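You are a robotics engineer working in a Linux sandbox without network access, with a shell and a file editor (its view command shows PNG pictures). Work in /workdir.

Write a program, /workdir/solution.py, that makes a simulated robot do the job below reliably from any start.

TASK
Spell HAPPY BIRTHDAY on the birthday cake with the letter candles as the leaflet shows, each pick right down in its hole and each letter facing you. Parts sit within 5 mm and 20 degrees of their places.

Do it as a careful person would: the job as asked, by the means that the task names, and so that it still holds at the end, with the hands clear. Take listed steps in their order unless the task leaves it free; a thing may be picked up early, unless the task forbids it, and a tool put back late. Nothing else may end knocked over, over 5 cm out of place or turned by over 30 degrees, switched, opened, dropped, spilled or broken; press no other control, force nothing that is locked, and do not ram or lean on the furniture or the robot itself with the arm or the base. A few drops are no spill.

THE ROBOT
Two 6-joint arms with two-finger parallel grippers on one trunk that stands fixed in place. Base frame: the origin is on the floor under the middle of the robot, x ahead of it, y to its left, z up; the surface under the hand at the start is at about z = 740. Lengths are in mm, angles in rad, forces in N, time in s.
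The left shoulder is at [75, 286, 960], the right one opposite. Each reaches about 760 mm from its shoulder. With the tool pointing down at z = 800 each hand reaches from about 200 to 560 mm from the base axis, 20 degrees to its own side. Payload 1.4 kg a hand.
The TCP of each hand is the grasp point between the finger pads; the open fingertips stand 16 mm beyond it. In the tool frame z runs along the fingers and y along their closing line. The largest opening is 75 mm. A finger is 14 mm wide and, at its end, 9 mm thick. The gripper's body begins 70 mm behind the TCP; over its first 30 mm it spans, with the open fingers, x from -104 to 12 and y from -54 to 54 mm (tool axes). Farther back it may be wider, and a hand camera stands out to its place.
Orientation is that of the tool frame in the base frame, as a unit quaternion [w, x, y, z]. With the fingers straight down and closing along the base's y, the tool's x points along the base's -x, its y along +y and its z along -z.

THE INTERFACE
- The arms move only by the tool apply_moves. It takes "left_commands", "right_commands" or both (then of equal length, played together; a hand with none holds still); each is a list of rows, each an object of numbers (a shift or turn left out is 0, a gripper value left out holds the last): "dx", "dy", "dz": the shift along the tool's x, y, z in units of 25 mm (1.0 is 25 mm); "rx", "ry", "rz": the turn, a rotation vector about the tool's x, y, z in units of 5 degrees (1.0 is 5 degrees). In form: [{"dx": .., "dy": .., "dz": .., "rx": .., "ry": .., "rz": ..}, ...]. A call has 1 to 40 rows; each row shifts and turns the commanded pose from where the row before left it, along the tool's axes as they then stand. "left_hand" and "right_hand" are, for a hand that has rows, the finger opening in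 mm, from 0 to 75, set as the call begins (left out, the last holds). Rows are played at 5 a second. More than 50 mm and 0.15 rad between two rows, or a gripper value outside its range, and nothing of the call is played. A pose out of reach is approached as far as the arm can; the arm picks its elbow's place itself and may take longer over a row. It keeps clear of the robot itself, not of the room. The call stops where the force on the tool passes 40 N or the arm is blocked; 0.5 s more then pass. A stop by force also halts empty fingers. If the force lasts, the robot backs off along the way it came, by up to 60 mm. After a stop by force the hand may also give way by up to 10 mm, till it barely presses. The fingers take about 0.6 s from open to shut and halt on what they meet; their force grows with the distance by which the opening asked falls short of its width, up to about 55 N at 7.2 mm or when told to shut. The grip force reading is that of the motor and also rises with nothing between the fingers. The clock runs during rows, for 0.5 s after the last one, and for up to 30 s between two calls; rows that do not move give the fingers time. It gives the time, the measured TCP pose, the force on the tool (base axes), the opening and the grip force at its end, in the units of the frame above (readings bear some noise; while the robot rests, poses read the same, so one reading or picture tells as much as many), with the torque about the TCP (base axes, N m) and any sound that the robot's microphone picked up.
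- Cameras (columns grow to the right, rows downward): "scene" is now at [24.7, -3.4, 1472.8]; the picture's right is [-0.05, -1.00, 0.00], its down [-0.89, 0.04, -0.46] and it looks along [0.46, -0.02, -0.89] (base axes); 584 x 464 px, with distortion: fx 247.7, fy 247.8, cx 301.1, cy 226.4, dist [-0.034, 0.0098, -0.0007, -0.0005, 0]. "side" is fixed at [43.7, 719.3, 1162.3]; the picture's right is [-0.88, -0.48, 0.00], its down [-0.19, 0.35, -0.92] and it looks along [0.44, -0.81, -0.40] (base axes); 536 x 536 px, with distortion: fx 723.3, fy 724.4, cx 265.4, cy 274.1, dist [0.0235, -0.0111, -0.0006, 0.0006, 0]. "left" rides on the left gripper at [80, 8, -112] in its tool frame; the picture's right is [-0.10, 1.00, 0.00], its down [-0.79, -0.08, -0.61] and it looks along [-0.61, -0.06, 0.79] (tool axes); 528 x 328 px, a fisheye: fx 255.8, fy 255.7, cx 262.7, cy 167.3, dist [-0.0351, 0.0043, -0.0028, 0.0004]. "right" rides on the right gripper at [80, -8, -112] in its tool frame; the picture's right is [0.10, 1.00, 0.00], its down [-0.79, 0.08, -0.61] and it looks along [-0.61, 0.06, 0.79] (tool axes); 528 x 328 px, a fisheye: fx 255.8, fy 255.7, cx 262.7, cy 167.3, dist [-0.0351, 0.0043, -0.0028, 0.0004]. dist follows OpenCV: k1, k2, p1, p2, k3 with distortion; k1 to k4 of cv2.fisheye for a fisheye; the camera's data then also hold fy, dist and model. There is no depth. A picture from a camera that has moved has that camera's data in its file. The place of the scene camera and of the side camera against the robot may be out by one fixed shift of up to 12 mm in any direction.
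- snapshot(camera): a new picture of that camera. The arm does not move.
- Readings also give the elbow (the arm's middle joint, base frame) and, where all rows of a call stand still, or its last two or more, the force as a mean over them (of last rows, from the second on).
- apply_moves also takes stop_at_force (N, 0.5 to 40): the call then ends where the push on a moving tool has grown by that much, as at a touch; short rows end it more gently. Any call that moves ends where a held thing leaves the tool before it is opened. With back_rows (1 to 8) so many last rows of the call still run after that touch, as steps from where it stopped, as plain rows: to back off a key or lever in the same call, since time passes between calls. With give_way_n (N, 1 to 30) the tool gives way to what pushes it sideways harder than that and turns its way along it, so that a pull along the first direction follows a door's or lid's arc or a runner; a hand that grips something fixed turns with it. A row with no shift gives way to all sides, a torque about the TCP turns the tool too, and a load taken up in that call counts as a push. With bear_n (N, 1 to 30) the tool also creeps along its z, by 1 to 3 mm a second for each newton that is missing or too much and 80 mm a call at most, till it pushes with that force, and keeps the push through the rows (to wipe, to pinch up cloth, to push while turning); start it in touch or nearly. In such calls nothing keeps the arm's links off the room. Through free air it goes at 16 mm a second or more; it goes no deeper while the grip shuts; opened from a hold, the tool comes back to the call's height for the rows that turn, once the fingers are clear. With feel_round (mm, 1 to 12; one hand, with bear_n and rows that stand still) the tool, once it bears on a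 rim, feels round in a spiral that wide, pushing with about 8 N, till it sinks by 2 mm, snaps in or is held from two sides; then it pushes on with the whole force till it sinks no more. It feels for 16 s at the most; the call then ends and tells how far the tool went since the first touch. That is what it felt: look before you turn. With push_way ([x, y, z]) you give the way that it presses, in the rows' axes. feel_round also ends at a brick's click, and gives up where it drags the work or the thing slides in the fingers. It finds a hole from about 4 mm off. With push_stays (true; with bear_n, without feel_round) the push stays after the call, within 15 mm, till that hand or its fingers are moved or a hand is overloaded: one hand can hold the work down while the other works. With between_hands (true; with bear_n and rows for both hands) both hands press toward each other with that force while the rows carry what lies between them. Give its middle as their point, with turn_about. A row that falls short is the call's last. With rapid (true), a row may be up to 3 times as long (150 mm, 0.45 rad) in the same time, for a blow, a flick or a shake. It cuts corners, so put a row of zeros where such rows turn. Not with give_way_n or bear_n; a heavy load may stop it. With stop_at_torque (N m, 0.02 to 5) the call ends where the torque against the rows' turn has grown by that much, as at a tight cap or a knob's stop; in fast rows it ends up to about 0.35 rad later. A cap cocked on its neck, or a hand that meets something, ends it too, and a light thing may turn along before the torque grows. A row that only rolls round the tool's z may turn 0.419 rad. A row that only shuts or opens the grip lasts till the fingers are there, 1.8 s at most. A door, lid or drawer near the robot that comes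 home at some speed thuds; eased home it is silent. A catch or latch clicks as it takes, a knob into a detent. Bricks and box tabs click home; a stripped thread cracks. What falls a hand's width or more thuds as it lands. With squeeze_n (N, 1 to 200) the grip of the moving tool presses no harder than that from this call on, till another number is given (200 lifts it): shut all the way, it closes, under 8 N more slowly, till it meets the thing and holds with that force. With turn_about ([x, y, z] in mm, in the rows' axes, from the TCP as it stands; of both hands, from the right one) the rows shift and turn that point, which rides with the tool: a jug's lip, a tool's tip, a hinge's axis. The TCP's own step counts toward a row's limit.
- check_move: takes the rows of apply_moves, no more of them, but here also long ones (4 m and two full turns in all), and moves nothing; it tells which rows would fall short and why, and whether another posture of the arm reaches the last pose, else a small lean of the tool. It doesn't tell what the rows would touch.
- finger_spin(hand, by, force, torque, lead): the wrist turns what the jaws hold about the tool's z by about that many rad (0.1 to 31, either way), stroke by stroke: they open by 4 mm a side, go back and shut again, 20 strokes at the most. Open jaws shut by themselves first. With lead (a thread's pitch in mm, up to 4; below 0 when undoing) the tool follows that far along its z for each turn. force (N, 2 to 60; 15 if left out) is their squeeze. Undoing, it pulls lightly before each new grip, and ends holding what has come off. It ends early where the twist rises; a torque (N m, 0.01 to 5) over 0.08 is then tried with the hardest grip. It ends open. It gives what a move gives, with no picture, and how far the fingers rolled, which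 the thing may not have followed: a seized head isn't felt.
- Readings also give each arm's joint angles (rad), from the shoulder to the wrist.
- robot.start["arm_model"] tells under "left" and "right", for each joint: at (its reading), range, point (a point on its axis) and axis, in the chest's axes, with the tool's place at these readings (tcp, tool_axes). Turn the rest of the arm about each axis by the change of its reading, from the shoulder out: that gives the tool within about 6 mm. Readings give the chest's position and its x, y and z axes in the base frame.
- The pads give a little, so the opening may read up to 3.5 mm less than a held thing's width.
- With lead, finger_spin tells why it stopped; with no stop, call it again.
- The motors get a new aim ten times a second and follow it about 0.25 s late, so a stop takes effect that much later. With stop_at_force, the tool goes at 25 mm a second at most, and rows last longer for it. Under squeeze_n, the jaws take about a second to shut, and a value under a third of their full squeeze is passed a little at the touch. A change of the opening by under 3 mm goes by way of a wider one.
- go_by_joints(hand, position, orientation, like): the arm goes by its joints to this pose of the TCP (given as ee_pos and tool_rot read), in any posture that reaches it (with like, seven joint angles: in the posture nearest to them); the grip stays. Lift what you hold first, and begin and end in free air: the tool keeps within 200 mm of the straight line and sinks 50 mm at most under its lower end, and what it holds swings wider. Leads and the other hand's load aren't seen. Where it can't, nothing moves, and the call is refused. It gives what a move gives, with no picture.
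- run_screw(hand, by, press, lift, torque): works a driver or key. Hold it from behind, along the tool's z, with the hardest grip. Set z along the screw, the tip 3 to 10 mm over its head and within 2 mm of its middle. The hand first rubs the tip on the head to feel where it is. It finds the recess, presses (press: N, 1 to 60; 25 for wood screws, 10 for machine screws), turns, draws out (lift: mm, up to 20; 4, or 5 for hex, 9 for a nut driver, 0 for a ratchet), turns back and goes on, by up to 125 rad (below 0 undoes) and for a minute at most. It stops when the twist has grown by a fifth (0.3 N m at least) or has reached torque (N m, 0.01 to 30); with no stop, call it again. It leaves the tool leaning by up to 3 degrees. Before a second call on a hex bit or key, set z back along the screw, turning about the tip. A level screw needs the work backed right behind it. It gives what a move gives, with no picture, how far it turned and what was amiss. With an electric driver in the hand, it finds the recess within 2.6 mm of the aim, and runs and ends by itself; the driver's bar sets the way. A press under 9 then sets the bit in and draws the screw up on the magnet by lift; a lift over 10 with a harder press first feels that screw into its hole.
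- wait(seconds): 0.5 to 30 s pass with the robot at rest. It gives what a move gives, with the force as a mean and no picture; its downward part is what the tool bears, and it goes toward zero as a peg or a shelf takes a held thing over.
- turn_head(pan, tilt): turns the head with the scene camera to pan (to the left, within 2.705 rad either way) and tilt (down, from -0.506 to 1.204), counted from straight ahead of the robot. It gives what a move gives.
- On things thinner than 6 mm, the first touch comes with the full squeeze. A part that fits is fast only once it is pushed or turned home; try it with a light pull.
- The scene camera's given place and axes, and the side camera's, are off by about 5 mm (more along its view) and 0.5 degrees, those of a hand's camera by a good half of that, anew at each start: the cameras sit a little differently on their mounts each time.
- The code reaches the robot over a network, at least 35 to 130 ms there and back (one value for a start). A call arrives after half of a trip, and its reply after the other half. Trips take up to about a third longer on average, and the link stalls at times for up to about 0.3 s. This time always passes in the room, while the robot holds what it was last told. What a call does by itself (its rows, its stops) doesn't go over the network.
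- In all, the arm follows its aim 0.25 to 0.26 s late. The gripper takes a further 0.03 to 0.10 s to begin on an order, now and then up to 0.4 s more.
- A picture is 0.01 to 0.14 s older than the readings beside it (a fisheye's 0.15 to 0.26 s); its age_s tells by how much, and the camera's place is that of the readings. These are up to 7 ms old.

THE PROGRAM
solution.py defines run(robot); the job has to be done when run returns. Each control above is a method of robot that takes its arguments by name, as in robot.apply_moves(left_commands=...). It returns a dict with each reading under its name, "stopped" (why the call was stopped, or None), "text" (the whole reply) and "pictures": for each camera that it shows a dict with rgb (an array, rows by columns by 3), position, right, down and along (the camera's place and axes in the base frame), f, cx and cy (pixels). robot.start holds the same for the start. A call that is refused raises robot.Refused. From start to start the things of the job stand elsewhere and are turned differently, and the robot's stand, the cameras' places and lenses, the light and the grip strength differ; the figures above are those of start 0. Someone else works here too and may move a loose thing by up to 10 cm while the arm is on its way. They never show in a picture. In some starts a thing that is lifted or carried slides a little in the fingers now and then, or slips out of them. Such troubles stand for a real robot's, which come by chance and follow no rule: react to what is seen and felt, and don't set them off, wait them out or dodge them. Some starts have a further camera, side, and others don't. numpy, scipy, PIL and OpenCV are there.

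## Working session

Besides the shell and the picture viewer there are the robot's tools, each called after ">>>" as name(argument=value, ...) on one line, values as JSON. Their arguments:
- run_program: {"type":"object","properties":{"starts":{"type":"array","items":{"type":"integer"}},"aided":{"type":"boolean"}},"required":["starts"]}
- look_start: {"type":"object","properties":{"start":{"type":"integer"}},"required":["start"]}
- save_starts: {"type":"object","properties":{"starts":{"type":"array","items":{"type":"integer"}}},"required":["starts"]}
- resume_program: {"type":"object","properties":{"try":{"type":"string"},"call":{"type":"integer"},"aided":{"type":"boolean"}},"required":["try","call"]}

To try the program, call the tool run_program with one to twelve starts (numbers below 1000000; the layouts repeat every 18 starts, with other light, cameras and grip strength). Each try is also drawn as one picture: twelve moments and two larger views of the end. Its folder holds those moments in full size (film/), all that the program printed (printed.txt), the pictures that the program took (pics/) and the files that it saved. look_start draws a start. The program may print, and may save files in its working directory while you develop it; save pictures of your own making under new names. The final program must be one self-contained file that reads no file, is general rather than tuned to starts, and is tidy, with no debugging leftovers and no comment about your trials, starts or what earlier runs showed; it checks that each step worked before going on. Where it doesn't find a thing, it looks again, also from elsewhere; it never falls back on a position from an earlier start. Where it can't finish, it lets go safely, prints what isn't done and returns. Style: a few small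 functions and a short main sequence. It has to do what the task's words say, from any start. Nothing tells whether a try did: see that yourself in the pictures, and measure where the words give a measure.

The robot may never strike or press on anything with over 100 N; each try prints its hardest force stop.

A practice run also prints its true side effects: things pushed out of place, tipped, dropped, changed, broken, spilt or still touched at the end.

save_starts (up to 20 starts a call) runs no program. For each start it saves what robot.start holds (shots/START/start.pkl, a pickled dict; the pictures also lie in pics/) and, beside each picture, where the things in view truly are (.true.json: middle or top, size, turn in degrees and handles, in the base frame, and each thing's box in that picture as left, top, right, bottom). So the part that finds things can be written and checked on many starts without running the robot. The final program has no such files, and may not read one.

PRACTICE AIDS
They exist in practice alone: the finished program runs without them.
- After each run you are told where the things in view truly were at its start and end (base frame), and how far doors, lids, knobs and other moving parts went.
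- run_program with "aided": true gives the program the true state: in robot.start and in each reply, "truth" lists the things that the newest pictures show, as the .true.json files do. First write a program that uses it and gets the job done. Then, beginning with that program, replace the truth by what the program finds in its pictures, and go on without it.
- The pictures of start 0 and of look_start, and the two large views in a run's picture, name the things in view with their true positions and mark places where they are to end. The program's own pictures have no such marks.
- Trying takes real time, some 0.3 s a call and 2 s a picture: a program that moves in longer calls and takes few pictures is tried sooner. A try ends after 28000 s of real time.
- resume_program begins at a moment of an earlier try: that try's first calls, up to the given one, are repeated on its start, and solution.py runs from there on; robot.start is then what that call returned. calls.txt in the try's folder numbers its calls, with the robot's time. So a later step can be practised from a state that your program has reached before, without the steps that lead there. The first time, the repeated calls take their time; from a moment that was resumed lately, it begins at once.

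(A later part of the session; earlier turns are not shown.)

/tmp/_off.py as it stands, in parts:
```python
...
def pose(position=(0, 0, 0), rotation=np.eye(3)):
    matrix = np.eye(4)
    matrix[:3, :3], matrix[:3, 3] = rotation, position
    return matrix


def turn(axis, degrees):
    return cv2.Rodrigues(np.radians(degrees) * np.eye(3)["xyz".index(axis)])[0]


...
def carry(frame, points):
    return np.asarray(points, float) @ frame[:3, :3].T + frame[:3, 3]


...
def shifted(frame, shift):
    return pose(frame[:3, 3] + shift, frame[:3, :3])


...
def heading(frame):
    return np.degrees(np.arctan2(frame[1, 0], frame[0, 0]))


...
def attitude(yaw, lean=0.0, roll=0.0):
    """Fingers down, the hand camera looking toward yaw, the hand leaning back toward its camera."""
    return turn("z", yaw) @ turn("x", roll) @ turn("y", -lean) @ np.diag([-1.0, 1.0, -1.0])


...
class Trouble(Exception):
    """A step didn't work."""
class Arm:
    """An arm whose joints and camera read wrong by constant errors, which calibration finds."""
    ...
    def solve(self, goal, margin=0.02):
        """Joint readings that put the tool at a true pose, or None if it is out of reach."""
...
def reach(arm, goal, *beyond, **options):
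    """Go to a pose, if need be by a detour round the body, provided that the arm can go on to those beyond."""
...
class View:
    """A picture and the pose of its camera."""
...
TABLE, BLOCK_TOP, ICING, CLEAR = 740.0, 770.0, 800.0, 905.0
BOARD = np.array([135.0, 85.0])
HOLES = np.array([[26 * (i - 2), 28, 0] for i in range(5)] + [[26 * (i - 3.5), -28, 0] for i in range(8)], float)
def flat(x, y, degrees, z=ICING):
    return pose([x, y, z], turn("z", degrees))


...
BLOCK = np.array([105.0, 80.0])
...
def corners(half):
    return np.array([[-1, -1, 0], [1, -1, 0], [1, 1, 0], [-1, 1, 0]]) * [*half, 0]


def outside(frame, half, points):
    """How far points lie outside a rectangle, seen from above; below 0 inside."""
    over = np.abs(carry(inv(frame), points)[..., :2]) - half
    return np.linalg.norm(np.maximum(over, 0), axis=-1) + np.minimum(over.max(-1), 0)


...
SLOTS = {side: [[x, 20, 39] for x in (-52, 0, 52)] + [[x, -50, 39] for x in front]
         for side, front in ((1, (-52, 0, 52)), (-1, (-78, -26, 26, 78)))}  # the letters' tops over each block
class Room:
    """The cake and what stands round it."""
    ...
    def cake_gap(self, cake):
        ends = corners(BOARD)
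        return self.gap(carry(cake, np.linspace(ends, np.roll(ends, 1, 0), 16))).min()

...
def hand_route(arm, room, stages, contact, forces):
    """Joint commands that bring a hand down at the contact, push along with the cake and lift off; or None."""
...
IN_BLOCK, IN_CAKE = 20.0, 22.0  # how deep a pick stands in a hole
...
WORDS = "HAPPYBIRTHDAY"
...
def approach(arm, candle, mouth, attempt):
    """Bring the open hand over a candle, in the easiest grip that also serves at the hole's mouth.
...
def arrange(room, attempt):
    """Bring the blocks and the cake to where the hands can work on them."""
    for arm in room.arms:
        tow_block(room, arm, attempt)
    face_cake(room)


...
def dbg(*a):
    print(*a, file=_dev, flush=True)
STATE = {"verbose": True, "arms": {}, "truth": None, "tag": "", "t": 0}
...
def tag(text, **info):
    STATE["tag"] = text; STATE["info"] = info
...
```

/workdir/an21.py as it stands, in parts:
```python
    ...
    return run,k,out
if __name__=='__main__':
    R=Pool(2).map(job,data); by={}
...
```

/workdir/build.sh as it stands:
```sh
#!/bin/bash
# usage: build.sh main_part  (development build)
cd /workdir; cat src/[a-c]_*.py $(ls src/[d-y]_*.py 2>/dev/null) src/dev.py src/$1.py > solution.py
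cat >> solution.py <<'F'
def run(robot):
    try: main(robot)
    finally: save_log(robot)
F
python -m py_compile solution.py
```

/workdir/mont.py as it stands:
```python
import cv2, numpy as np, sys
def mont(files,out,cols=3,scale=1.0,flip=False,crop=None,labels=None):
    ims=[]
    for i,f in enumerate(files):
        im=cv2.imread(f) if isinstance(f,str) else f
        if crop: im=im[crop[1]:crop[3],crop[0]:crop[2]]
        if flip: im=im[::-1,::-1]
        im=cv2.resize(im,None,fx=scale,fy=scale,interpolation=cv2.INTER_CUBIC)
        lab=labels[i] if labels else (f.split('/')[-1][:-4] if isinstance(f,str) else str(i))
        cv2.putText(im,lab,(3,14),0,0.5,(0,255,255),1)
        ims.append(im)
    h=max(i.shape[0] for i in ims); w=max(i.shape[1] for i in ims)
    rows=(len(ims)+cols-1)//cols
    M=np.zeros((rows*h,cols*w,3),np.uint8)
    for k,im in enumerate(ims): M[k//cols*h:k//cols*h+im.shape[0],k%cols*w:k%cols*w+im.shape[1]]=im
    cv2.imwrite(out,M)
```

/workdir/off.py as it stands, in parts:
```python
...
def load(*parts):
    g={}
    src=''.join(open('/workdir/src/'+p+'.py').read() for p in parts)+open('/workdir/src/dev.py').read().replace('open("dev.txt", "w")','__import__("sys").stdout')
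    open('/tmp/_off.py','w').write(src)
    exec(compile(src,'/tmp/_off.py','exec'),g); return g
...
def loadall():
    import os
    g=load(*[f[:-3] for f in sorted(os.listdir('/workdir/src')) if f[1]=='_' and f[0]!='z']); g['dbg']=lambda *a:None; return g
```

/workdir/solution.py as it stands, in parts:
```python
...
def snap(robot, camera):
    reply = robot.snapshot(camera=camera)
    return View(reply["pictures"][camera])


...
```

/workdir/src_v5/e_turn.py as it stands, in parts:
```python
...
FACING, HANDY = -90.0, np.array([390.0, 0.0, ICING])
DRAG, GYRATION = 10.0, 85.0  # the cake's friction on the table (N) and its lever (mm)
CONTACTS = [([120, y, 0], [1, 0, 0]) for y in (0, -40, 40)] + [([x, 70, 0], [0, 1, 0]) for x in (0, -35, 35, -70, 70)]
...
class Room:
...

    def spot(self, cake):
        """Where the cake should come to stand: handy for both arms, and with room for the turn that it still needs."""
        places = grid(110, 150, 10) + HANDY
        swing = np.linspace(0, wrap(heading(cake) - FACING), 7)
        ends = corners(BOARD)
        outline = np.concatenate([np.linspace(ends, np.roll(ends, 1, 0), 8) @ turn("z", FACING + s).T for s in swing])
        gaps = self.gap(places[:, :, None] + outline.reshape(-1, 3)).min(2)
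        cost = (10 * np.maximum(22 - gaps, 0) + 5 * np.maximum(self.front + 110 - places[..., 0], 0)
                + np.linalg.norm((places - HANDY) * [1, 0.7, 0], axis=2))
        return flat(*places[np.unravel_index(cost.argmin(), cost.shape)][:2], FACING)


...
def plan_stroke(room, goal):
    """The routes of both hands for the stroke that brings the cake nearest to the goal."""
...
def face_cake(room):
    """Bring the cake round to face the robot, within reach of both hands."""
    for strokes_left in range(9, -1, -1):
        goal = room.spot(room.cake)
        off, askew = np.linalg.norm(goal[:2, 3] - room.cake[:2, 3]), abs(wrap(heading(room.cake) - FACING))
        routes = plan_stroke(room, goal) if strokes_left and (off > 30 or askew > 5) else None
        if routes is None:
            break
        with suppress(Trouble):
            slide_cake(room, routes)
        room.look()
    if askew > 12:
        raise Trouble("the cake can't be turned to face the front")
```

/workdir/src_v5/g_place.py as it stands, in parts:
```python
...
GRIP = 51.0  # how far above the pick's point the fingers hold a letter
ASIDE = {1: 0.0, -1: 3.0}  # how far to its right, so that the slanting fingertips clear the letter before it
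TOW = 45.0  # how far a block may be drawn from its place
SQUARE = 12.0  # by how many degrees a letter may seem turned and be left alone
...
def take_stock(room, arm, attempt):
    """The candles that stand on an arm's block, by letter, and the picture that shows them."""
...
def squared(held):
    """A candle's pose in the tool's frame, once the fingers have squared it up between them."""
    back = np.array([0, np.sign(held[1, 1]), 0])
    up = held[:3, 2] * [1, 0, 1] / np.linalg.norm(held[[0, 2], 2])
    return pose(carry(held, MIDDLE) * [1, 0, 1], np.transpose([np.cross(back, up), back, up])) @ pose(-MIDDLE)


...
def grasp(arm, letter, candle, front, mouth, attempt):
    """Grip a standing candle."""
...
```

```bash
cd /workdir && python - <<'P'
import re
p='src/e_turn.py'; s=open(p).read()
s=s.replace('''    def spot(self, cake):
''','''    def stretch(self, places):
        """How far an arm has to reach out for the farthest hole, if the cake faces the front at these places."""
        holes = places[..., None, :] + HOLES @ turn("z", FACING).T
        return np.max([np.linalg.norm((holes - arm.pivots[0])[..., :2], axis=-1).max(-1) for arm in self.arms], 0)

    def spot(self, cake):
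''')
s=s.replace('''                + np.linalg.norm((places - HANDY) * [1, 0.7, 0], axis=2))
''','''                + 3 * np.maximum(self.stretch(places) + 15 - REACH, 0)
                + np.linalg.norm((places - HANDY) * [1, 0.7, 0], axis=2))
''')
s=s.replace('''DRAG, GYRATION =''','''REACH = 545.0  # how far from its shoulder a hand sets a candle with ease
DRAG, GYRATION =''')
s=s.replace('''        routes = plan_stroke(room, goal) if strokes_left and (off > 30 or askew > 5) else None
''','''        slack = 30 if room.stretch(room.cake[:3, 3]) < REACH else 12
        routes = plan_stroke(room, goal) if strokes_left and (off > slack or askew > 5) else None
''')
open(p,'w').write(s)
P
diff src_v5/e_turn.py src/e_turn.py; grep -n "DEV" src/e_turn.py | cut -c1-220; cat src/dev.py | head -70; ls shots/7 shots/7/pics; python -c "
import json;d=json.load(open('/workdir/shots/7/pics/000_scene.true.json'));print(str(d)[:400])"
```

```text
5a6
> REACH = 545.0  # how far from its shoulder a hand sets a candle with ease
54a56,60
>     def stretch(self, places):
>         """How far an arm has to reach out for the farthest hole, if the cake faces the front at these places."""
>         holes = places[..., None, :] + HOLES @ turn("z", FACING).T
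>         return np.max([np.linalg.norm((holes - arm.pivots[0])[..., :2], axis=-1).max(-1) for arm in self.arms], 0)
> 
62a69
>                 + 3 * np.maximum(self.stretch(places) + 15 - REACH, 0)
161c168,169
<         routes = plan_stroke(room, goal) if strokes_left and (off > 30 or askew > 5) else None
---
>         slack = 30 if room.stretch(room.cake[:3, 3]) < REACH else 12
>         routes = plan_stroke(room, goal) if strokes_left and (off > slack or askew > 5) else None
25:        tag("room scene", fix=self.fix)  #DEV
31:        dbg("cake", self.cake[:2, 3], round(heading(self.cake)), "room", round(self.front), round(self.back), [(b[:2, 3], round(heading(b))) for b in self.blocks.values()], "gap", round(self.cake_gap(self.cake)))  #DE
137:                        dbg("stroke", share, degrees, contact, least, forces[3])  #DEV

# ---------------------------------------------------------------- development only
import pickle as _pickle, time as _time
np.set_printoptions(precision=1, suppress=True, linewidth=200)
LOG = []
_dev = open("dev.txt", "w")
def dbg(*a):
    print(*a, file=_dev, flush=True)
STATE = {"verbose": True, "arms": {}, "truth": None, "tag": "", "t": 0}
def trace_move(arm, reply):
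    STATE["arms"][arm.hand] = dict(read=arm.read, aim=arm.aim, joints=arm.joints, width=arm.width, force=arm.force, errors=arm.errors.copy(), tool=arm.tool(), eye=arm.eye(), white=arm.white)
    STATE["t"] = reply["t"]
    extra = [l for l in reply['text'].split('\n') if not l.startswith(('t:', 'left_', 'right_', 'chest', 'head', 'left joints allow', 'right joints allow', 'stops so far'))]
    LOG.append(("move", arm.hand, reply["t"], dict(STATE["arms"][arm.hand]), extra))
    if STATE["verbose"] or extra:
        dbg("   ", arm.hand[0], reply["t"], arm.tool()[:3, 3], "err", arm.read[:3, 3] - arm.told[:3, 3], np.degrees(rotvec(arm.read @ inv(arm.told))), "F", arm.force, "w", arm.width, reply[arm.hand + "_grip_force"], extra or "")
def trace_snap(camera, reply):
    STATE["truth"] = reply.get("truth")
    p = dict(reply["pictures"][camera]); p["png"] = cv2.imencode(".png", np.asarray(p.pop("rgb")))[1]
    LOG.append(("snap", camera, p, {h: dict(a) for h, a in STATE["arms"].items()}, reply.get("truth"), STATE["tag"], STATE["t"], dict(STATE.get("info", {}))))
def tag(text, **info):
    STATE["tag"] = text; STATE["info"] = info
def true_thing(name):
    t = [t for t in STATE["truth"] if name in t["name"]][0]
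    return pose([*t["centre"][:2], t["foot_top_z"][1]], turn("z", t["yaw"]))
def save_log(robot):
    _pickle.dump((dict(robot.start), LOG), open("log.pkl", "wb"))
COLOUR = dict(H="red", A="yellow", P="blue", Y="green", B="orange", I="purple", R="teal", T="pink", D="brown")
def nearest(letter, frame):
    ts = [t for t in STATE["truth"] or [] if COLOUR[letter] + " letter" in t["name"]]
    if not ts: return None
    t = min(ts, key=lambda t: np.linalg.norm(t["centre"] - frame[:3, 3]))
    return t["centre"], t["yaw"], t["tilt"]
def report(room, hole, trouble):
    print(hole, WORDS[hole], str(trouble)[:90]); dbg('TROUBLE', trouble, [(a.tool()[:3, 3], a.width) for a in room.arms]); tag('trouble', letter=WORDS[hole], hole=hole)
    for a in room.arms:
        if abs(a.tool()[1, 3]) < 470 or a.tool()[2, 3] < 950: a.look()
    dbg([(x['name'][:6], x['centre'], x['yaw'], x['tilt']) for x in STATE['truth'] or [] if x['tilt'] > 7 or 'letter' not in x['name']])
shots/7:
pics
start.pkl

shots/7/pics:
000_left.json
000_left.png
000_left.true.json
000_right.json
000_right.png
000_right.true.json
000_scene.json
000_scene.png
000_scene.true.json
000_side.json
000_side.png
000_side.true.json
{'time_s': 0.0, 'things': [{'name': 'birthday cake', 'centre': [389.0, -79.0, 785.0], 'size': [270.0, 170.0, 90.0], 'yaw': -26.0, 'tilt': 0, 'foot_top_z': [740.0, 830.0], 'box': [255, 178, 348, 293]}, {'name': 'red letter candle', 'centre': [458.0, -360.0, 779.0], 'size': [20.0, 8.0, 59.0], 'yaw': -94.0, 'tilt': 2, 'foot_top_z': [750.0, 809.0]}, {'name': 'yellow letter candle', 'centre': [386.0, 1
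```

```bash
cd /workdir && cat > an61.py <<'P'
# resting spot per layout, before and after the reach term, from the last room look of logged runs
from off import *
import numpy as np, re, json
g=loadall(); globals().update({k:v for k,v in g.items() if k[0]!='_'})
class R: pass
r=R(); r.start=pickle.load(open('shots/7/start.pkl','rb'))
arms=[Arm(r,h) for h in('left','right')]
seen={}
for f in sorted(glob.glob('runs/*/dev.txt')):
    n=int(f.split('start')[1].split('/')[0])%18
    L=[l for l in open(f) if l.startswith('cake ') and ' room ' in l]
    if L: seen[n]=L[-1]
for n in sorted(seen):
    v=[float(x) for x in re.findall(r'-?\d+\.?\d*',seen[n])]
    room=Room.__new__(Room); room.arms=arms; room.front,room.back=v[3:5]
    room.blocks={arms[0]:flat(*v[5:8],BLOCK_TOP),arms[1]:flat(*v[8:11],BLOCK_TOP)}
    out=[]
    for reach_ in(1e4,545):
        g['REACH']=reach_; s=room.spot(flat(v[0],v[1],-90)); out+=[s[:2,3].round(), round(float(room.stretch(s[:3,3]))), round(room.cake_gap(s))]
    print(n,'cake',v[:3],'front/back',v[3:5],*out)
P
python an61.py
```

```text
0 cake [400.4, -9.0, -88.0] front/back [390.0, 0.0] [280.   0.] 436 -365 [280.   0.] 436 -365
1 cake [387.4, 1.8, -88.0] front/back [390.0, 0.0] [280.   0.] 436 -365 [280.   0.] 436 -365
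2 cake [401.7, -1.7, -89.0] front/back [247.0, 619.0] [390.   0.] 502 74 [390.   0.] 502 74
3 cake [386.3, -12.7, -86.0] front/back [390.0, -10.0] [280.   0.] 436 -375 [280.   0.] 436 -375
4 cake [405.2, -15.3, -91.0] front/back [390.0, -10.0] [280.   0.] 436 -375 [280.   0.] 436 -375
5 cake [435.2, 0.6, -92.0] front/back [301.0, 685.0] [410.   0.] 517 33 [410.   0.] 517 33
6 cake [418.0, 30.7, -89.0] front/back [200.0, 512.0] [400.  30.] 530 18 [400.  30.] 530 18
7 cake [397.7, -79.2, -91.0] front/back [195.0, 603.0] [390. -60.] 546 23 [360. -60.] 527 23
8 cake [388.8, 2.9, -87.0] front/back [267.0, 621.0] [390.   0.] 502 49 [390.   0.] 502 49
9 cake [385.6, 52.2, -94.0] front/back [186.0, 588.0] [390.  30.] 524 24 [390.  30.] 524 24
10 cake [413.2, -2.5, -89.0] front/back [297.0, 702.0] [410.   0.] 517 76 [410.   0.] 517 76
11 cake [403.8, 11.2, -94.0] front/back [288.0, 705.0] [400.  10.] 516 29 [400.  10.] 516 29
12 cake [381.0, 91.9, -93.0] front/back [247.0, 613.0] [390.  90.] 569 23 [360.  90.] 553 23
13 cake [388.7, 16.5, -93.0] front/back [201.0, 555.0] [390.   0.] 502 32 [390.   0.] 502 32
14 cake [402.8, 46.6, -93.0] front/back [182.0, 530.0] [390.  50.] 538 26 [370.  50.] 525 26
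15 cake [370.0, 36.7, -94.0] front/back [188.0, 518.0] [390.  20.] 516 27 [390.  20.] 516 27
16 cake [394.7, 10.0, -90.0] front/back [192.0, 528.0] [390.   0.] 502 53 [390.   0.] 502 53
17 cake [390.1, -69.2, -88.0] front/back [199.0, 508.0] [390. -70.] 553 24 [350. -70.] 530 24
```

```bash
cd /workdir; cat > an62.py <<'P'
from off import *
import numpy as np, json
g=loadall(); globals().update({k:v for k,v in g.items() if k[0]!='_'})
LAY=[]
for n in range(18):
    T={}
    for f in glob.glob(f'shots/{n}/pics/*.true.json'):
        for t in json.load(open(f))['things']: T[t['name']]=t
    c,p,d=T['birthday cake'],T.get('pale candle block'),T.get('dark candle block'); l=T.get('candle leaflet')
    st=pickle.load(open(f'shots/{n}/start.pkl','rb')); v=View(st['pictures']['scene'])
    cake=flat(*c['centre'][:2],c['yaw']); bl=[flat(*b['centre'][:2],b['yaw'],BLOCK_TOP) for b in(p,d) if b]
    row=[n,c['centre'][:2],c['yaw']]+[(b['centre'][:2],b['yaw']) if b else None for b in(p,d,l)]
    print(*row, 'gaps',[round(outside(b,BLOCK,carry(cake,np.linspace(corners(BOARD),np.roll(corners(BOARD),1,0),16))).min()) for b in bl])
P
python an62.py | tr -d ',' | sed 's/\.0//g'
```

```text
0 [384 -18] -19 ([404 284] -83) ([437 -336] -80) None gaps [78 78]
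1 [484 -6] 69 ([462 309] -106) ([503 -345] -84) None gaps [50 75]
2 [471 18] 79 ([494 340] -81) ([556 -327] -88) None gaps [60 92]
3 [451 -30] -25 ([466 284] -60) ([455 -327] -98) None gaps [80 68]
4 [443 -52] 72 ([443 255] -92) ([465 -339] -84) None gaps [49 25]
5 [472 40] 173 ([434 302] -107) ([582 -285] -87) None gaps [53 118]
6 [321 20] 164 ([253 290] -66) ([324 -251] -108) None gaps [24 67]
7 [389 -79] -26 ([416 228] -69) ([506 -389] -94) None gaps [73 67]
8 [452 -38] 85 ([456 317] -66) ([495 -416] -122) None gaps [89 108]
9 [406 114] -137 ([392 421] -89) ([468 -239] -90) None gaps [49 96]
10 [518 -34] 159 ([526 320] -86) ([564 -358] -86) None gaps [120 87]
11 [504 31] -173 ([517 339] -104) ([564 -283] -112) None gaps [93 104]
12 [380 91] -92 ([418 388] -62) ([494 -183] -96) None gaps [33 25]
13 [346 74] 161 ([304 383] -107) ([421 -300] -53) None gaps [89 120]
14 [350 90] 35 ([452 416] -99) ([380 -224] -85) None gaps [78 69]
15 [338 78] -171 ([317 375] -78) ([396 -283] -61) None gaps [103 155]
16 [398 -52] -83 ([391 308] -88) ([420 -348] -94) None gaps [113 43]
17 [322 -96] -97 ([280 202] -97) ([459 -477] -110) None gaps [51 115]
```

```bash
cd /workdir && nproc && cat > mc.py <<'P'
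# offline Monte Carlo of the planning alone (own IK; no self-collision check but x >= 228 at the blocks)
import os; os.environ['OMP_NUM_THREADS']=os.environ['OPENBLAS_NUM_THREADS']='1'
from off import *
import numpy as np, multiprocessing as mp, collections
g=loadall(); globals().update({k:v for k,v in g.items() if k[0]!='_'})
cv2.setNumThreads(1)
if len(sys.argv)>3: exec(sys.argv[3],g)
class R: pass
r=R(); r.start=pickle.load(open('shots/7/start.pkl','rb'))
LET={1:'HPBRYA',-1:'PATDHYI'}
def edge(f,h): return carry(f,np.linspace(corners(h),np.roll(corners(h),1,0),16))
def layout(rng):
    while True:
        th=rng.uniform(-12,12); cake=flat(rng.uniform(315,520),rng.uniform(-110,115),rng.uniform(-180,180))
        bl={s:flat(*(cake[:3,3]+turn('z',th)@[rng.uniform(-30,90) if s<0 else rng.uniform(-50,60),s*rng.uniform(290,375),0])[:2],-90+th+rng.uniform(-30,30),BLOCK_TOP) for s in(1,-1)}
        if all(outside(b,BLOCK,edge(cake,BOARD)).min()>22 and 250<b[0,3]<590 and 180<abs(b[1,3])<480 for b in bl.values()):
            back=edge(cake,BOARD)[...,0].max()+rng.uniform(35,90); back=max(back,cake[0,3]+170)
            return cake,bl,max(cake[0,3]-rng.uniform(140,225),180),back
def trial(seed):
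    rng=np.random.default_rng(seed); cake,bl,front,back=layout(rng)
    arms=[Arm(r,h) for h in('left','right')]
    for a in arms: a.errors[:6]=np.radians(rng.uniform(-1,1,6)*[1.3,.6,.7,3,3,4])
    room=Room.__new__(Room); room.arms=arms; room.front,room.back,room.cake=front,back,cake
    room.blocks={a:bl[a.side] for a in arms}; room.towed=dict.fromkeys(arms,0.0); room.look=lambda:None
    desc=f"{seed}: cake {cake[:2,3].round()} {heading(cake):.0f} "+' '.join(f"{b[:2,3].round()} {heading(b):.0f}" for b in bl.values())+f" fb {front:.0f} {back:.0f}"
    last={}; strokes=[0]
    def hr(arm,room,stages,c,f): last['s']=stages; return hand_route(arm,room,stages,c,f)
    def slide(room,routes):
        strokes[0]+=1; s=last['s'][-1]; room.cake=flat(*(s[:2,3]+rng.normal(0,6,2)),heading(s)+rng.normal(0,2.5))
    def cands(a): return {l:room.blocks[a]@pose([*s[:2],-IN_BLOCK]) for l,s in zip(LET[a.side],SLOTS[a.side])}
    def rch(arm,goal,*beyond,**o): return goal[0,3]>=228
    def grasp_(arm,letter,candle,front,mouth,attempt):
        approach(arm,candle,mouth,attempt); last['way']=mouth[0,3]-candle[0,3]; room.blocks[arm]=shifted(room.blocks[arm],[.92*last['way'],0,0])
    g.update(passes=lambda routes:True,hand_route=hr,slide_cake=slide,reach=rch,take_stock=lambda room,a,t:(cands(a),None),grasp=grasp_,steer=lambda *a,**k:None,let_go=lambda a:None)
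    used={a:set() for a in arms}
    for hole,l in enumerate(WORDS):
        for attempt in range(6):
            try:
                if attempt or not hole: arrange(room,attempt)
                a=next(a for a in arms if l in LET[a.side] and l not in used[a])
                try: approach(a,cands(a)[l],room.cake@pose(HOLES[hole]),attempt)
                except Trouble:
                    try: approach(a,cands(a)[l],flat(390,60*a.side,-90),attempt)
                    except Trouble: raise Trouble(f'candle {a.hand}')
                    raise Trouble(f'hole {a.hand}')
                used[a].add(l); break
            except Trouble as t: why=str(t)
        else: return why,strokes[0],desc+f" -> {hole}{l} cake {room.cake[:2,3].round()} {heading(room.cake):.0f} candle {cands(a)[l][:2,3].round() if 'candle ' in why else ''}"
    return 'ok',strokes[0],desc+f' gap {room.cake_gap(room.cake):.0f} yaw {heading(room.cake):.0f}'
if __name__=='__main__':
    res=mp.Pool().map(trial,range(int(sys.argv[1]),int(sys.argv[2])),1)
    print(collections.Counter(x[0] for x in res), 'strokes',np.bincount([min(x[1],10) for x in res]))
    for x in [x for x in res if x[0]!='ok'][:14]: print(*x)
    pickle.dump(res,open('mc.pkl','wb'))
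P
time timeout 560 python mc.py 0 120
```

```text
2
real	9m20.014s
user	0m0.596s
sys	0m0.079s
```

```bash
cd /workdir && pkill -f mc.py; cat > mc1.py <<'P'
import sys; sys.argv=sys.argv[:1]
from mc import *
import cProfile,pstats
for s in range(4):
    t=time.time(); print(trial(s),round(time.time()-t,1),flush=True)
P
timeout 300 python mc1.py
```

```text
('ok', 2, '0: cake [ 370. -101.] -174 [389. 268.] -80 [ 447. -433.] -61 fb 230 593 gap 40 yaw -89') 9.0
('hole left', 6, '1: cake [510. -78.] 162 [493. 248.] -70 [ 531. -414.] -118 fb 324 741 -> 4Y cake [431. -37.] -92 candle ') 8.4
('ok', 2, '2: cake [376.  73.] -147 [427. 422.] -114 [ 322. -236.] -86 fb 223 602 gap 20 yaw -94') 8.1
('ok', 2, '3: cake [364.  70.] 30 [381. 399.] -101 [ 292. -275.] -123 fb 180 579 gap 34 yaw -87') 8.5
```

```bash
cd /workdir && python mc.py 0 160 > mc_a.txt 2>&1; cat mc_a.txt
```

```text
Still running in the background as job /tmp/bash_jobs.1000/5ded4c501460 (pid 3730).
```

```bash
cd /workdir && cat mc_a.txt | sed 's/\.\]/]/g; s/\. / /g; s/  */ /g'
```

```text
Counter({'ok': 138, 'hole left': 7, "the right hand can't reach the candle": 7, "the left hand can't reach the candle": 4, 'candle right': 3, 'candle left': 1}) strokes [11 53 68 26 0 1 1]
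hole left 6 1: cake [510 -78] 162 [493 248] -70 [ 531 -414] -118 fb 324 741 -> 4Y cake [431 -37] -92 candle 
hole left 2 8: cake [517 -38] 104 [586 281] -98 [ 510 -338] -95 fb 356 687 -> 4Y cake [461 -11] -86 candle 
candle right 1 15: cake [482 -33] -164 [471 270] -72 [ 520 -359] -57 fb 271 714 -> 8T cake [391 -26] -86 candle [ 565 -392]
candle right 1 19: cake [505 -48] -158 [501 303] -75 [ 529 -366] -67 fb 328 748 -> 8T cake [438 -1] -94 candle [ 568 -406]
the left hand can't reach the candle 0 28: cake [483 74] -154 [561 388] -113 [ 491 -271] -123 fb 313 685 -> 0H cake [483 74] -154 candle 
candle right 2 41: cake [472 -82] 118 [455 241] -78 [ 574 -387] -72 fb 259 686 -> 8T cake [369 -48] -90 candle [ 568 -430]
the right hand can't reach the candle 0 59: cake [484 -84] -44 [444 219] -118 [ 582 -379] -62 fb 284 699 -> 0H cake [484 -84] -44 candle 
the right hand can't reach the candle 0 63: cake [518 -66] 2 [483 238] -97 [ 531 -391] -59 fb 337 718 -> 0H cake [518 -66] 2 candle 
the right hand can't reach the candle 0 66: cake [457 -94] 45 [395 263] -104 [ 537 -414] -55 fb 272 691 -> 0H cake [457 -94] 45 candle 
the left hand can't reach the candle 0 68: cake [489 42] 45 [549 390] -113 [ 520 -301] -110 fb 285 688 -> 0H cake [489 42] 45 candle 
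the right hand can't reach the candle 0 74: cake [422 42] 61 [379 374] -110 [ 542 -315] -64 fb 200 625 -> 0H cake [422 42] 61 candle 
hole left 1 79: cake [442 -85] -165 [495 210] -67 [ 514 -398] -63 fb 298 670 -> 4Y cake [411 -88] -88 candle 
candle left 2 85: cake [412 -6] -8 [525 336] -117 [ 403 -315] -99 fb 228 600 -> 0H cake [386 -6] -92 candle [567 373]
hole left 3 87: cake [476 -71] -7 [464 235] -86 [ 516 -422] -100 fb 335 706 -> 4Y cake [447 -30] -90 candle 
```

```bash
cd /workdir && grep -n "def approach" -A 22 src/g_place.py | cut -c1-170; grep -n "def grasp" -A 24 src/g_place.py | cut -c1-170; grep -n "def fetch" -A 42 src/g_place.py | grep -n DEV | cut -c1-200; grep -h "skew\|^grip" runs/02[1-8]_*/dev.txt | head -3
```

```text
32:def approach(arm, candle, mouth, attempt):
33-    """Bring the open hand over a candle, in the easiest grip that also serves at the hole's mouth.
34-    Gives the tool's pose at the grip, in the candle's frame, and the skew that the candle loses as the grip shuts."""
35-    options = []
36-    for skew, lean in product((0, 15, -15, 30, -30, 45, -45), (20, 28, 12, 4)):
37-        hold = pose([ASIDE[arm.side], 0, GRIP], attitude(90 - 90 * arm.side, lean))
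38-        grip = flat(0, 0, skew, 0) @ hold
39-        stops = ([shifted(candle, way) @ grip for way in ([0, 0, 55], [-7, 0, -4], [0, 0, 80])]
40-                 + [shifted(mouth, [0, 0, z]) @ hold for z in (55, -40)])
41-        route = [arm.solve(stop, 0.08) for stop in stops]
42-        if all(joints is not None for joints in route):
43-            stretch = max(0, *(1 - joints[2] for joints in route))
44-            cost = abs(skew) / 15 + abs(lean - (20, 8, 28)[attempt % 3]) / 8 + 12 * stretch
45-            options.append((cost, skew, grip, stops))
46-    for _, skew, grip, stops in sorted(options, key=lambda option: option[0]):
47-        if reach(arm, *stops, opening=26 + abs(skew) / 4):
48-            dbg("grip", skew, round(np.degrees(np.arccos(-grip[2, 2]))), "checks", STATE.pop("checks", 0))  #DEV
49-            return grip, skew
50-    raise Trouble(f"the {arm.hand} hand can't reach the candle")
51-
52-
53-def squared(held):
54-    """A candle's pose in the tool's frame, once the fingers have squared it up between them."""
69:def grasp(arm, letter, candle, front, mouth, attempt):
70-    """Grip a standing candle."""
71-    dbg("standing", candle[:3, 3], round(heading(candle)), nearest(letter, candle))  #DEV
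72-    grip, skew = approach(arm, candle, mouth, attempt)
73-    tag("above", letter=letter, candle=candle)  #DEV
74-    above = arm.look()
75-    candle = refit([front, above], letter, candle, [1, 1, 3, 6, 6, 6])
76-    move({arm: candle @ grip}, straight=True, step=12)
77-    settle(arm, candle @ grip, 1.5)
78-    tag("at", letter=letter, candle=candle)  #DEV
79-    candle = refit([above, arm.look()], letter, candle, [1, 1, 2, 2, 2, 2])
80-    settle(arm, candle @ grip, 2)
81-    arm.held = squared(inv(arm.tool()) @ candle @ flat(0, 0, skew, 0))
82-    for squeeze in (7, 20):
83-        fingers(arm, 0, squeeze_n=squeeze)
84-    arm.origin = arm.tool() @ arm.held @ pose([0, 0, IN_BLOCK])
85-    if not 4 < arm.width < 11:
86-        let_go(arm)
87-        raise Trouble(f"the fingers haven't shut on the {letter}")
88-
89-
90-def let_go(arm):
91-    """Ease off, open the fingers and lift the hand."""
92-    with suppress(Trouble):
93-        move({arm: arm.tool()}, rest=2)
22:120-    dbg("tow?", arm.hand, round(nearest_x), round(farthest), round(way))  #DEV
37:135-                dbg("tow", letter, (goal - arm.tool())[:3, 3], "lag", (arm.tool() - arm.tool(arm.aim))[:3, 3], arm.force)  #DEV
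grip 0 20 checks 0
grip 0 4 checks 0
grip 0 20 checks 0
```

```bash
cd /workdir && for s in left right; do :; done; grep -h "^grip" runs/0[12]*/dev.txt | awk '{print $2, $3}' | sort | uniq -c | sort -k2,2n -k3,3n | awk '{printf "%s/%s:%s  ", $2,$3,$1} END {print ""}'; sed -n 113,142p src/g_place.py | cut -c1-150; cat > an63.py <<'P'
from off import *
import numpy as np
g=loadall(); globals().update({k:v for k,v in g.items() if k[0]!='_'})
class R: pass
r=R(); r.start=pickle.load(open('shots/7/start.pkl','rb'))
a=Arm(r,'right')
def ok(x,yaw,skew,lean,zs,m):
    grip=flat(0,0,skew,0)@pose([3,0,GRIP],attitude(180,lean))
    return all(a.solve(flat(x,-390,yaw,750+z)@grip,m) is not None for z in zs)
for yaw in(-57,-72,-90):
    for skew in(0,-30,-45,-60):
        print(yaw,skew,[[max([x for x in range(440,680,5) if ok(x,yaw,skew,lean,zs,m)],default=0) for lean in(4,20,35)] for zs,m in(((80,-4),.08),((55,-4),.08),((45,-4),.05))])
print(a.solve(flat(540,-390,-57,830)@pose([3,0,GRIP],attitude(180,4)),0.0))
P
python an63.py
```

```text
-45/20:6  -45/28:2  -45/30:1  -30/12:1  -30/20:24  -30/28:2  -30/30:3  -15/12:9  -15/20:13  -15/28:2  -15/30:2  0/4:5  0/12:25  0/20:469  0/28:44  0/30:4  0/38:1  15/4:1  15/12:10  15/20:29  15/28:6  30/12:6  30/20:6  45/20:7  45/28:1  
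def tow_block(room, arm, attempt):
    """Draw a block a little way by its middlemost candle, if the hand wouldn't get at all of them."""
    block = room.blocks[arm]
    nearest_x = carry(block, [[-60, -50, 0], [60, -50, 0]])[:, 0].min()
    farthest = np.linalg.norm((carry(block, [[-52, 20, 0], [52, 20, 0]]) - arm.pivots[0])[:, :2], axis=1).max()
    need = 265 - nearest_x if nearest_x < 238 else 500 - farthest if farthest > 520 else 0
    way = np.clip(room.towed[arm] + need, -TOW, TOW) - room.towed[arm]
    dbg("tow?", arm.hand, round(nearest_x), round(farthest), round(way))  #DEV
    if abs(way) < 15:
        return
    candles, front = take_stock(room, arm, attempt)
    offsets = {letter: (candle - block)[:2, 3] for letter, candle in candles.items()}
    if offsets:
        letter = min(offsets, key=lambda name: abs(offsets[name][1]) - 0.5 * np.sign(way) * offsets[name][0])
        grasp(arm, letter, candles[letter], front, shifted(candles[letter], [way, 0, 40]), attempt)
        goal, room.towed[arm] = shifted(arm.tool(), [way, 0, 0]), room.towed[arm] + way
        with suppress(Trouble):
            for _ in range(8):
                error = (goal - arm.tool())[:3, 3]
                if error[0] * np.sign(way) < 3 or np.linalg.norm((arm.tool(arm.aim) - arm.tool())[:3, 3]) > 45:
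                    break
                steer(arm, np.clip(0.8 * error, -20, 20), step=4)
                dbg("tow", letter, (goal - arm.tool())[:3, 3], "lag", (arm.tool() - arm.tool(arm.aim))[:3, 3], arm.force)  #DEV
        let_go(arm)
        room.look()


# ---------------------------------------------------------------- putting it in

def pick_ends(arm, view):
-57 0 [[0, 0, 0], [0, 0, 0], [0, 0, 0]]
-57 -30 [[550, 520, 0], [565, 535, 0], [570, 545, 0]]
-57 -45 [[545, 545, 535], [560, 560, 550], [565, 565, 560]]
-57 -60 [[545, 565, 585], [555, 580, 595], [560, 580, 600]]
-72 0 [[0, 0, 0], [0, 0, 0], [575, 0, 0]]
-72 -30 [[545, 545, 535], [560, 560, 550], [565, 565, 560]]
-72 -45 [[545, 565, 585], [555, 580, 595], [560, 580, 600]]
-72 -60 [[540, 580, 615], [550, 590, 625], [555, 595, 630]]
-90 0 [[550, 525, 0], [565, 540, 500], [570, 550, 515]]
-90 -30 [[540, 570, 595], [555, 580, 600], [560, 585, 605]]
-90 -45 [[540, 585, 625], [550, 590, 630], [555, 595, 635]]
-90 -60 [[535, 595, 645], [545, 600, 655], [550, 605, 655]]
None
```

```bash
cd /workdir && python - <<'P'
p='src/g_place.py'; s=open(p).read()
a=s.index('def approach('); b=s.index('def squared(')
s=s[:a]+'''def grips(arm, candle, mouth=ANY_MOUTH, leans=LEANS):
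    """The grips in which an arm can draw a candle and set it in a hole's mouth.
    For each: its skew and lean, how straight the elbow gets, the tool's pose on the candle and its poses on the way."""
    for skew, lean in product((0, 15, -15, 30, -30, 45, -45), leans):
        hold = pose([ASIDE[arm.side], 0, GRIP], attitude(90 - 90 * arm.side, lean))
        grip = flat(0, 0, skew, 0) @ hold
        stops = ([shifted(candle, way) @ grip for way in ([0, 0, 55], [-7, 0, -4], [0, 0, 80])]
                 + [shifted(mouth, [0, 0, z]) @ hold for z in (55, -40)])
        route = [arm.solve(stop, 0.08) for stop in stops]
        if all(joints is not None for joints in route):
            yield skew, lean, max(0, *(1 - joints[2] for joints in route)), grip, stops


def approach(arm, candle, mouth, attempt):
    """Bring the open hand over a candle, in the easiest grip that also serves at the hole's mouth.
    Gives the tool's pose at the grip, in the candle's frame, and the skew that the candle loses as the grip shuts."""
    def cost(option):
        skew, lean, straight, *_ = option
        return abs(skew) / 15 + abs(lean - (20, 8, 28)[attempt % 3]) / 8 + 12 * straight

    for leans in (LEANS, STEEP):
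        for skew, _, _, grip, stops in sorted(grips(arm, candle, mouth, leans), key=cost):
            if reach(arm, *stops, opening=26 + abs(skew) / 4):
                dbg("grip", skew, round(np.degrees(np.arccos(-grip[2, 2]))), "checks", STATE.pop("checks", 0))  #DEV
                return grip, skew
    raise Trouble(f"the {arm.hand} hand can't reach the candle")


'''+s[b:]
a=s.index('def tow_block('); b=s.index('        goal, room.towed[arm] =')
s=s[:a]+'''def tow_needed(arm, block):
    """How far along x a block has to go for the hand to get at all of its candles with ease."""
    nearest_x = carry(block, [[-60, -50, 0], [60, -50, 0]])[:, 0].min()
    if nearest_x < 238:
        return 265 - nearest_x
    slots = [block @ pose([x, y, -IN_BLOCK]) for x, y, _ in SLOTS[arm.side]]
    ways = (way for way in (0, -20, -32) if all(any(grips(arm, shifted(slot, [way + 30, 0, 0]))) for slot in slots))
    return next(ways, -TOW)


def tow_block(room, arm, attempt):
    """Draw a block a little way by its middlemost candle in reach, if the hand wouldn't get at all of them."""
    block = room.blocks[arm]
    way = np.clip(room.towed[arm] + tow_needed(arm, block), -TOW, TOW) - room.towed[arm]
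    dbg("tow?", arm.hand, round(way))  #DEV
    if abs(way) < 15:
        return
    candles, front = take_stock(room, arm, attempt)
    offsets = {letter: (candle - block)[:2, 3] for letter, candle in candles.items() if any(grips(arm, candle))}
    if offsets:
        letter = min(offsets, key=lambda name: abs(offsets[name][1]) - 0.5 * np.sign(way) * offsets[name][0])
        grasp(arm, letter, candles[letter], front, ANY_MOUTH, attempt)
'''+s[b:]
s=s.replace('''TOW = 45.0 ''','''LEANS, STEEP = (20, 28, 12, 4), (35,)  # how far the hand leans along the row; steeply only where nothing else reaches
ANY_MOUTH = flat(*HANDY[:2], FACING)
TOW = 45.0 ''')
open(p,'w').write(s)
p='src/e_turn.py'; s=open(p).read()
s=s.replace("self.front + 110 -","self.front + 100 -"); open(p,'w').write(s)
p='mc.py'; s=open(p).read()
s=s.replace("approach(arm,candle,mouth,attempt); last['way']=mouth[0,3]-candle[0,3]; room.blocks[arm]=shifted(room.blocks[arm],[.92*last['way'],0,0])",
 "approach(arm,candle,mouth,attempt); w=np.clip(room.towed[arm]+tow_needed(arm,room.blocks[arm]),-TOW,TOW)-room.towed[arm]; room.blocks[arm]=shifted(room.blocks[arm],[.92*w,0,0])")
s=s.replace("res=mp.Pool().map(trial,range(int(sys.argv[1]),int(sys.argv[2])),1)","res=mp.Pool().map(trial,range(int(sys.argv[1]),int(sys.argv[2])) if sys.argv[1]!='bad' else [int(x[2].split(':')[0]) for x in pickle.load(open(sys.argv[2],'rb')) if x[0]!='ok'],1)")
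open(p,'w').write(s)
P
cp mc.pkl mc_a.pkl; time python mc.py bad mc_a.pkl | sed 's/\.\]/]/g; s/\. / /g; s/  */ /g'
```

```text
Counter({'ok': 13, 'candle left': 4, 'candle right': 3, 'hole left': 2}) strokes [0 8 8 4 0 2]
candle left 1 28: cake [483 74] -154 [561 388] -113 [ 491 -271] -123 fb 313 685 -> 0H cake [411 33] -90 candle [559 428]
candle right 2 41: cake [472 -82] 118 [455 241] -78 [ 574 -387] -72 fb 259 686 -> 8T cake [359 -48] -90 candle [ 568 -430]
candle right 1 59: cake [484 -84] -44 [444 219] -118 [ 582 -379] -62 fb 284 699 -> 6I cake [377 -78] -87 candle [ 533 -471]
candle left 2 68: cake [489 42] 45 [549 390] -113 [ 520 -301] -110 fb 285 688 -> 0H cake [376 1] -91 candle [546 430]
candle left 1 91: cake [502 74] -75 [577 436] -108 [ 549 -255] -91 fb 291 672 -> 0H cake [392 10] -89 candle [570 479]
hole left 1 98: cake [490 -94] -75 [391 213] -93 [ 524 -408] -86 fb 348 660 -> 4Y cake [454 -57] -89 candle 
candle left 3 116: cake [495 105] 162 [547 442] -110 [ 487 -213] -98 fb 340 702 -> 0H cake [447 63] -89 candle [542 484]
hole left 3 126: cake [508 -95] 172 [534 205] -83 [ 520 -440] -124 fb 359 731 -> 4Y cake [454 -63] -90 candle 
candle right 3 141: cake [ 519 -110] -115 [495 231] -91 [ 558 -443] -68 fb 345 729 -> 8T cake [440 -25] -92 candle [ 555 -483]
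real	5m48.022s
user	9m59.809s
sys	0m0.913s
```

```bash
cd /workdir && python - <<'P'
p='src/g_place.py'; s=open(p).read()
s=s.replace('''def grips(arm, candle, mouth=ANY_MOUTH, leans=LEANS):
    """The grips in which an arm can draw a candle and set it in a hole's mouth.
    For each: its skew and lean, how straight the elbow gets, the tool's pose on the candle and its poses on the way."""
    for skew, lean in product((0, 15, -15, 30, -30, 45, -45), leans):
''','''def grips(arm, candle, mouth=ANY_MOUTH, strained=False):
    """The grips in which an arm can draw a candle and set it in a hole's mouth; if strained, with less to spare.
    For each: its skew and lean, how straight the elbow gets, the tool's pose on the candle and its poses on the way."""
    leans, lift = ((35, 28, 20, 12, 4), 55) if strained else ((20, 28, 12, 4), 80)
    for skew, lean in product((0, 15, -15, 30, -30, 45, -45), leans):
''')
s=s.replace("[-7, 0, -4], [0, 0, 80])]","[-7, 0, -4], [0, 0, lift])]")
s=s.replace('''    for leans in (LEANS, STEEP):
        for skew, _, _, grip, stops in sorted(grips(arm, candle, mouth, leans), key=cost):''','''    for strained in (False, True):
        for skew, _, _, grip, stops in sorted(grips(arm, candle, mouth, strained), key=cost):''')
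s=s.replace('''LEANS, STEEP = (20, 28, 12, 4), (35,)  # how far the hand leans along the row; steeply only where nothing else reaches
''','')
s=s.replace('''ANY_MOUTH = flat(*HANDY[:2], FACING)
''','''ANY_MOUTH = flat(*HANDY[:2], FACING)  # stands in for a hole that isn't chosen yet
''')
open(p,'w').write(s)
P
cat > src/exp13.py <<'P'
job = run
_grips = grips
def grips(arm, candle, mouth=ANY_MOUTH, strained=False):
    if mouth is ANY_MOUTH: yield from _grips(arm, candle, mouth, strained); return
    found = list(_grips(arm, candle, mouth, True))
    yield from (found if strained else [o for o in found if o[1] == 35])
def main(robot):
    STATE['verbose']=False
    job(robot); tag('scene'); snap(robot,'scene')
P
./build.sh exp13
```

```text
(no output)
```

>>> run_program(starts=[377719,11,12], aided=true)

```text
start 377719: the program ran to its end; ended at 905 s after 650 calls; force stops 0; side effects: none; picture: runs/032_start377719/film.png
truly, at the start (base frame, mm): birthday cake middle [389.0, -79.0, 785.0], turned -26.0 degrees; red letter candle middle [458.0, -360.0, 779.0], turned -94.0 degrees; yellow letter candle middle [386.0, 163.0, 779.0], turned -69.0 degrees; blue letter candle middle [434.0, 236.0, 779.0], turned -69.0 degrees; blue letter candle middle [530.0, -338.0, 779.0], turned -94.0 degrees; green letter candle middle [368.0, 211.0, 779.0], turned -69.0 degrees; orange letter candle middle [453.0, 188.0, 779.0], turned -69.0 degrees; purple letter candle middle [450.0, -463.0, 779.0], turned -94.0 degrees; teal letter candle middle [350.0, 260.0, 779.0], turned -69.0 degrees; pink letter candle middle [522.0, -442.0, 779.0], turned -94.0 degrees; red letter candle middle [415.0, 285.0, 779.0], turned -69.0 degrees; brown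 letter candle middle [462.0, -307.0, 779.0], turned -94.0 degrees; yellow letter candle middle [526.0, -390.0, 779.0], turned -94.0 degrees; green letter candle middle [454.0, -411.0, 779.0], turned -94.0 degrees; pale candle block middle [416.0, 228.0, 755.0], turned -69.0 degrees; dark candle block middle [506.0, -389.0, 755.0], turned -94.0 degrees
truly, at the end (base frame, mm): birthday cake middle [380.0, -58.0, 785.0], turned -91.0 degrees; red letter candle middle [350.0, -71.0, 807.0], turned -91.0 degrees; yellow letter candle middle [408.0, -32.0, 807.0], turned -90.0 degrees; blue letter candle middle [407.0, -58.0, 807.0], turned -90.0 degrees; blue letter candle middle [406.0, -84.0, 807.0], turned -91.0 degrees; green letter candle middle [407.0, -111.0, 807.0], turned -89.0 degrees; orange letter candle middle [351.0, 36.0, 807.0], turned -90.0 degrees; purple letter candle middle [350.0, 7.0, 807.0], turned -94.0 degrees; teal letter candle middle [351.0, -17.0, 807.0], turned -88.0 degrees; pink letter candle middle [351.0, -44.0, 807.0], turned -91.0 degrees; red letter candle middle [408.0, -5.0, 807.0], turned -90.0 degrees; brown letter candle middle [351.0, -97.0, 807.0], turned -91.0 degrees; yellow letter candle middle [350.0, -125.0, 807.0], turned -91.0 degrees; green letter candle middle [350.0, -151.0, 807.0], turned -91.0 degrees; dark candle block middle [506.0, -389.0, 755.0], turned -94.0 degrees; pale candle block middle [417.0, 229.0, 755.0], turned -69.0 degrees
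The cake reads HAPPY BIRTHDAY.

start 11: the program ran to its end; ended at 1008 s after 693 calls; force stops 0; side effects: none; picture: runs/032_start11/film.png
truly, at the start (base frame, mm): birthday cake middle [504.0, 31.0, 785.0], turned -173.0 degrees; red letter candle middle [527.0, -240.0, 779.0], turned -112.0 degrees; yellow letter candle middle [455.0, 302.0, 779.0], turned -104.0 degrees; blue letter candle middle [536.0, 335.0, 779.0], turned -104.0 degrees; blue letter candle middle [602.0, -242.0, 779.0], turned -112.0 degrees; green letter candle middle [468.0, 352.0, 779.0], turned -104.0 degrees; orange letter candle middle [524.0, 285.0, 779.0], turned -104.0 degrees; purple letter candle middle [487.0, -335.0, 779.0], turned -112.0 degrees; teal letter candle middle [481.0, 403.0, 779.0], turned -104.0 degrees; pink letter candle middle [562.0, -338.0, 779.0], turned -112.0 degrees; red letter candle middle [548.0, 386.0, 779.0], turned -104.0 degrees; brown letter candle middle [548.0, -191.0, 779.0], turned -112.0 degrees; yellow letter candle middle [582.0, -290.0, 779.0], turned -112.0 degrees; green letter candle middle [507.0, -287.0, 779.0], turned -112.0 degrees; pale candle block middle [517.0, 339.0, 755.0], turned -104.0 degrees; dark candle block middle [564.0, -283.0, 755.0], turned -112.0 degrees
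truly, at the end (base frame, mm): birthday cake middle [406.0, -1.0, 785.0], turned -88.0 degrees; red letter candle middle [377.0, -16.0, 807.0], turned -89.0 degrees; yellow letter candle middle [432.0, 27.0, 807.0], turned -88.0 degrees; blue letter candle middle [433.0, 0.0, 807.0], turned -88.0 degrees; blue letter candle middle [434.0, -26.0, 807.0], turned -89.0 degrees; green letter candle middle [434.0, -54.0, 807.0], turned -89.0 degrees; orange letter candle middle [372.0, 91.0, 807.0], turned -88.0 degrees; purple letter candle middle [374.0, 63.0, 807.0], turned -87.0 degrees; teal letter candle middle [375.0, 38.0, 807.0], turned -88.0 degrees; pink letter candle middle [376.0, 10.0, 807.0], turned -88.0 degrees; red letter candle middle [432.0, 53.0, 807.0], turned -88.0 degrees; brown letter candle middle [378.0, -41.0, 807.0], turned -89.0 degrees; yellow letter candle middle [378.0, -69.0, 807.0], turned -89.0 degrees; green letter candle middle [379.0, -96.0, 807.0], turned -89.0 degrees; pale candle block middle [517.0, 339.0, 755.0], turned -104.0 degrees; dark candle block middle [561.0, -282.0, 755.0], turned -113.0 degrees
The cake reads HAPPY BIRTHDAY.

start 12: the program ran to its end; ended at 892 s after 639 calls; force stops 0; side effects: none; picture: runs/032_start12/film.png
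truly, at the start (base frame, mm): birthday cake middle [380.0, 91.0, 785.0], turned -92.0 degrees; red letter candle middle [446.0, -152.0, 779.0], turned -96.0 degrees; yellow letter candle middle [397.0, 319.0, 779.0], turned -62.0 degrees; blue letter candle middle [435.0, 398.0, 779.0], turned -62.0 degrees; blue letter candle middle [519.0, -132.0, 779.0], turned -96.0 degrees; green letter candle middle [373.0, 365.0, 779.0], turned -62.0 degrees; orange letter candle middle [460.0, 352.0, 779.0], turned -62.0 degrees; purple letter candle middle [435.0, -254.0, 779.0], turned -96.0 degrees; teal letter candle middle [349.0, 411.0, 779.0], turned -62.0 degrees; pink letter candle middle [507.0, -236.0, 779.0], turned -96.0 degrees; red letter candle middle [411.0, 443.0, 779.0], turned -62.0 degrees; brown letter candle middle [453.0, -99.0, 779.0], turned -96.0 degrees; yellow letter candle middle [513.0, -184.0, 779.0], turned -96.0 degrees; green letter candle middle [441.0, -202.0, 779.0], turned -96.0 degrees; pale candle block middle [418.0, 388.0, 755.0], turned -62.0 degrees; dark candle block middle [494.0, -183.0, 755.0], turned -96.0 degrees
truly, at the end (base frame, mm): birthday cake middle [353.0, 83.0, 785.0], turned -91.0 degrees; red letter candle middle [323.0, 70.0, 807.0], turned -91.0 degrees; yellow letter candle middle [381.0, 110.0, 807.0], turned -91.0 degrees; blue letter candle middle [380.0, 83.0, 807.0], turned -91.0 degrees; blue letter candle middle [379.0, 57.0, 807.0], turned -91.0 degrees; green letter candle middle [379.0, 29.0, 807.0], turned -92.0 degrees; orange letter candle middle [325.0, 177.0, 807.0], turned -90.0 degrees; purple letter candle middle [325.0, 149.0, 807.0], turned -92.0 degrees; teal letter candle middle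 [324.0, 124.0, 807.0], turned -91.0 degrees; pink letter candle middle [323.0, 96.0, 807.0], turned -91.0 degrees; red letter candle middle [381.0, 136.0, 807.0], turned -91.0 degrees; brown letter candle middle [322.0, 43.0, 807.0], turned -92.0 degrees; yellow letter candle middle [322.0, 17.0, 807.0], turned -92.0 degrees; green letter candle middle [321.0, -10.0, 807.0], turned -92.0 degrees; pale candle block middle [418.0, 388.0, 755.0], turned -62.0 degrees
The cake reads HAPPY BIRTHDAY.
```

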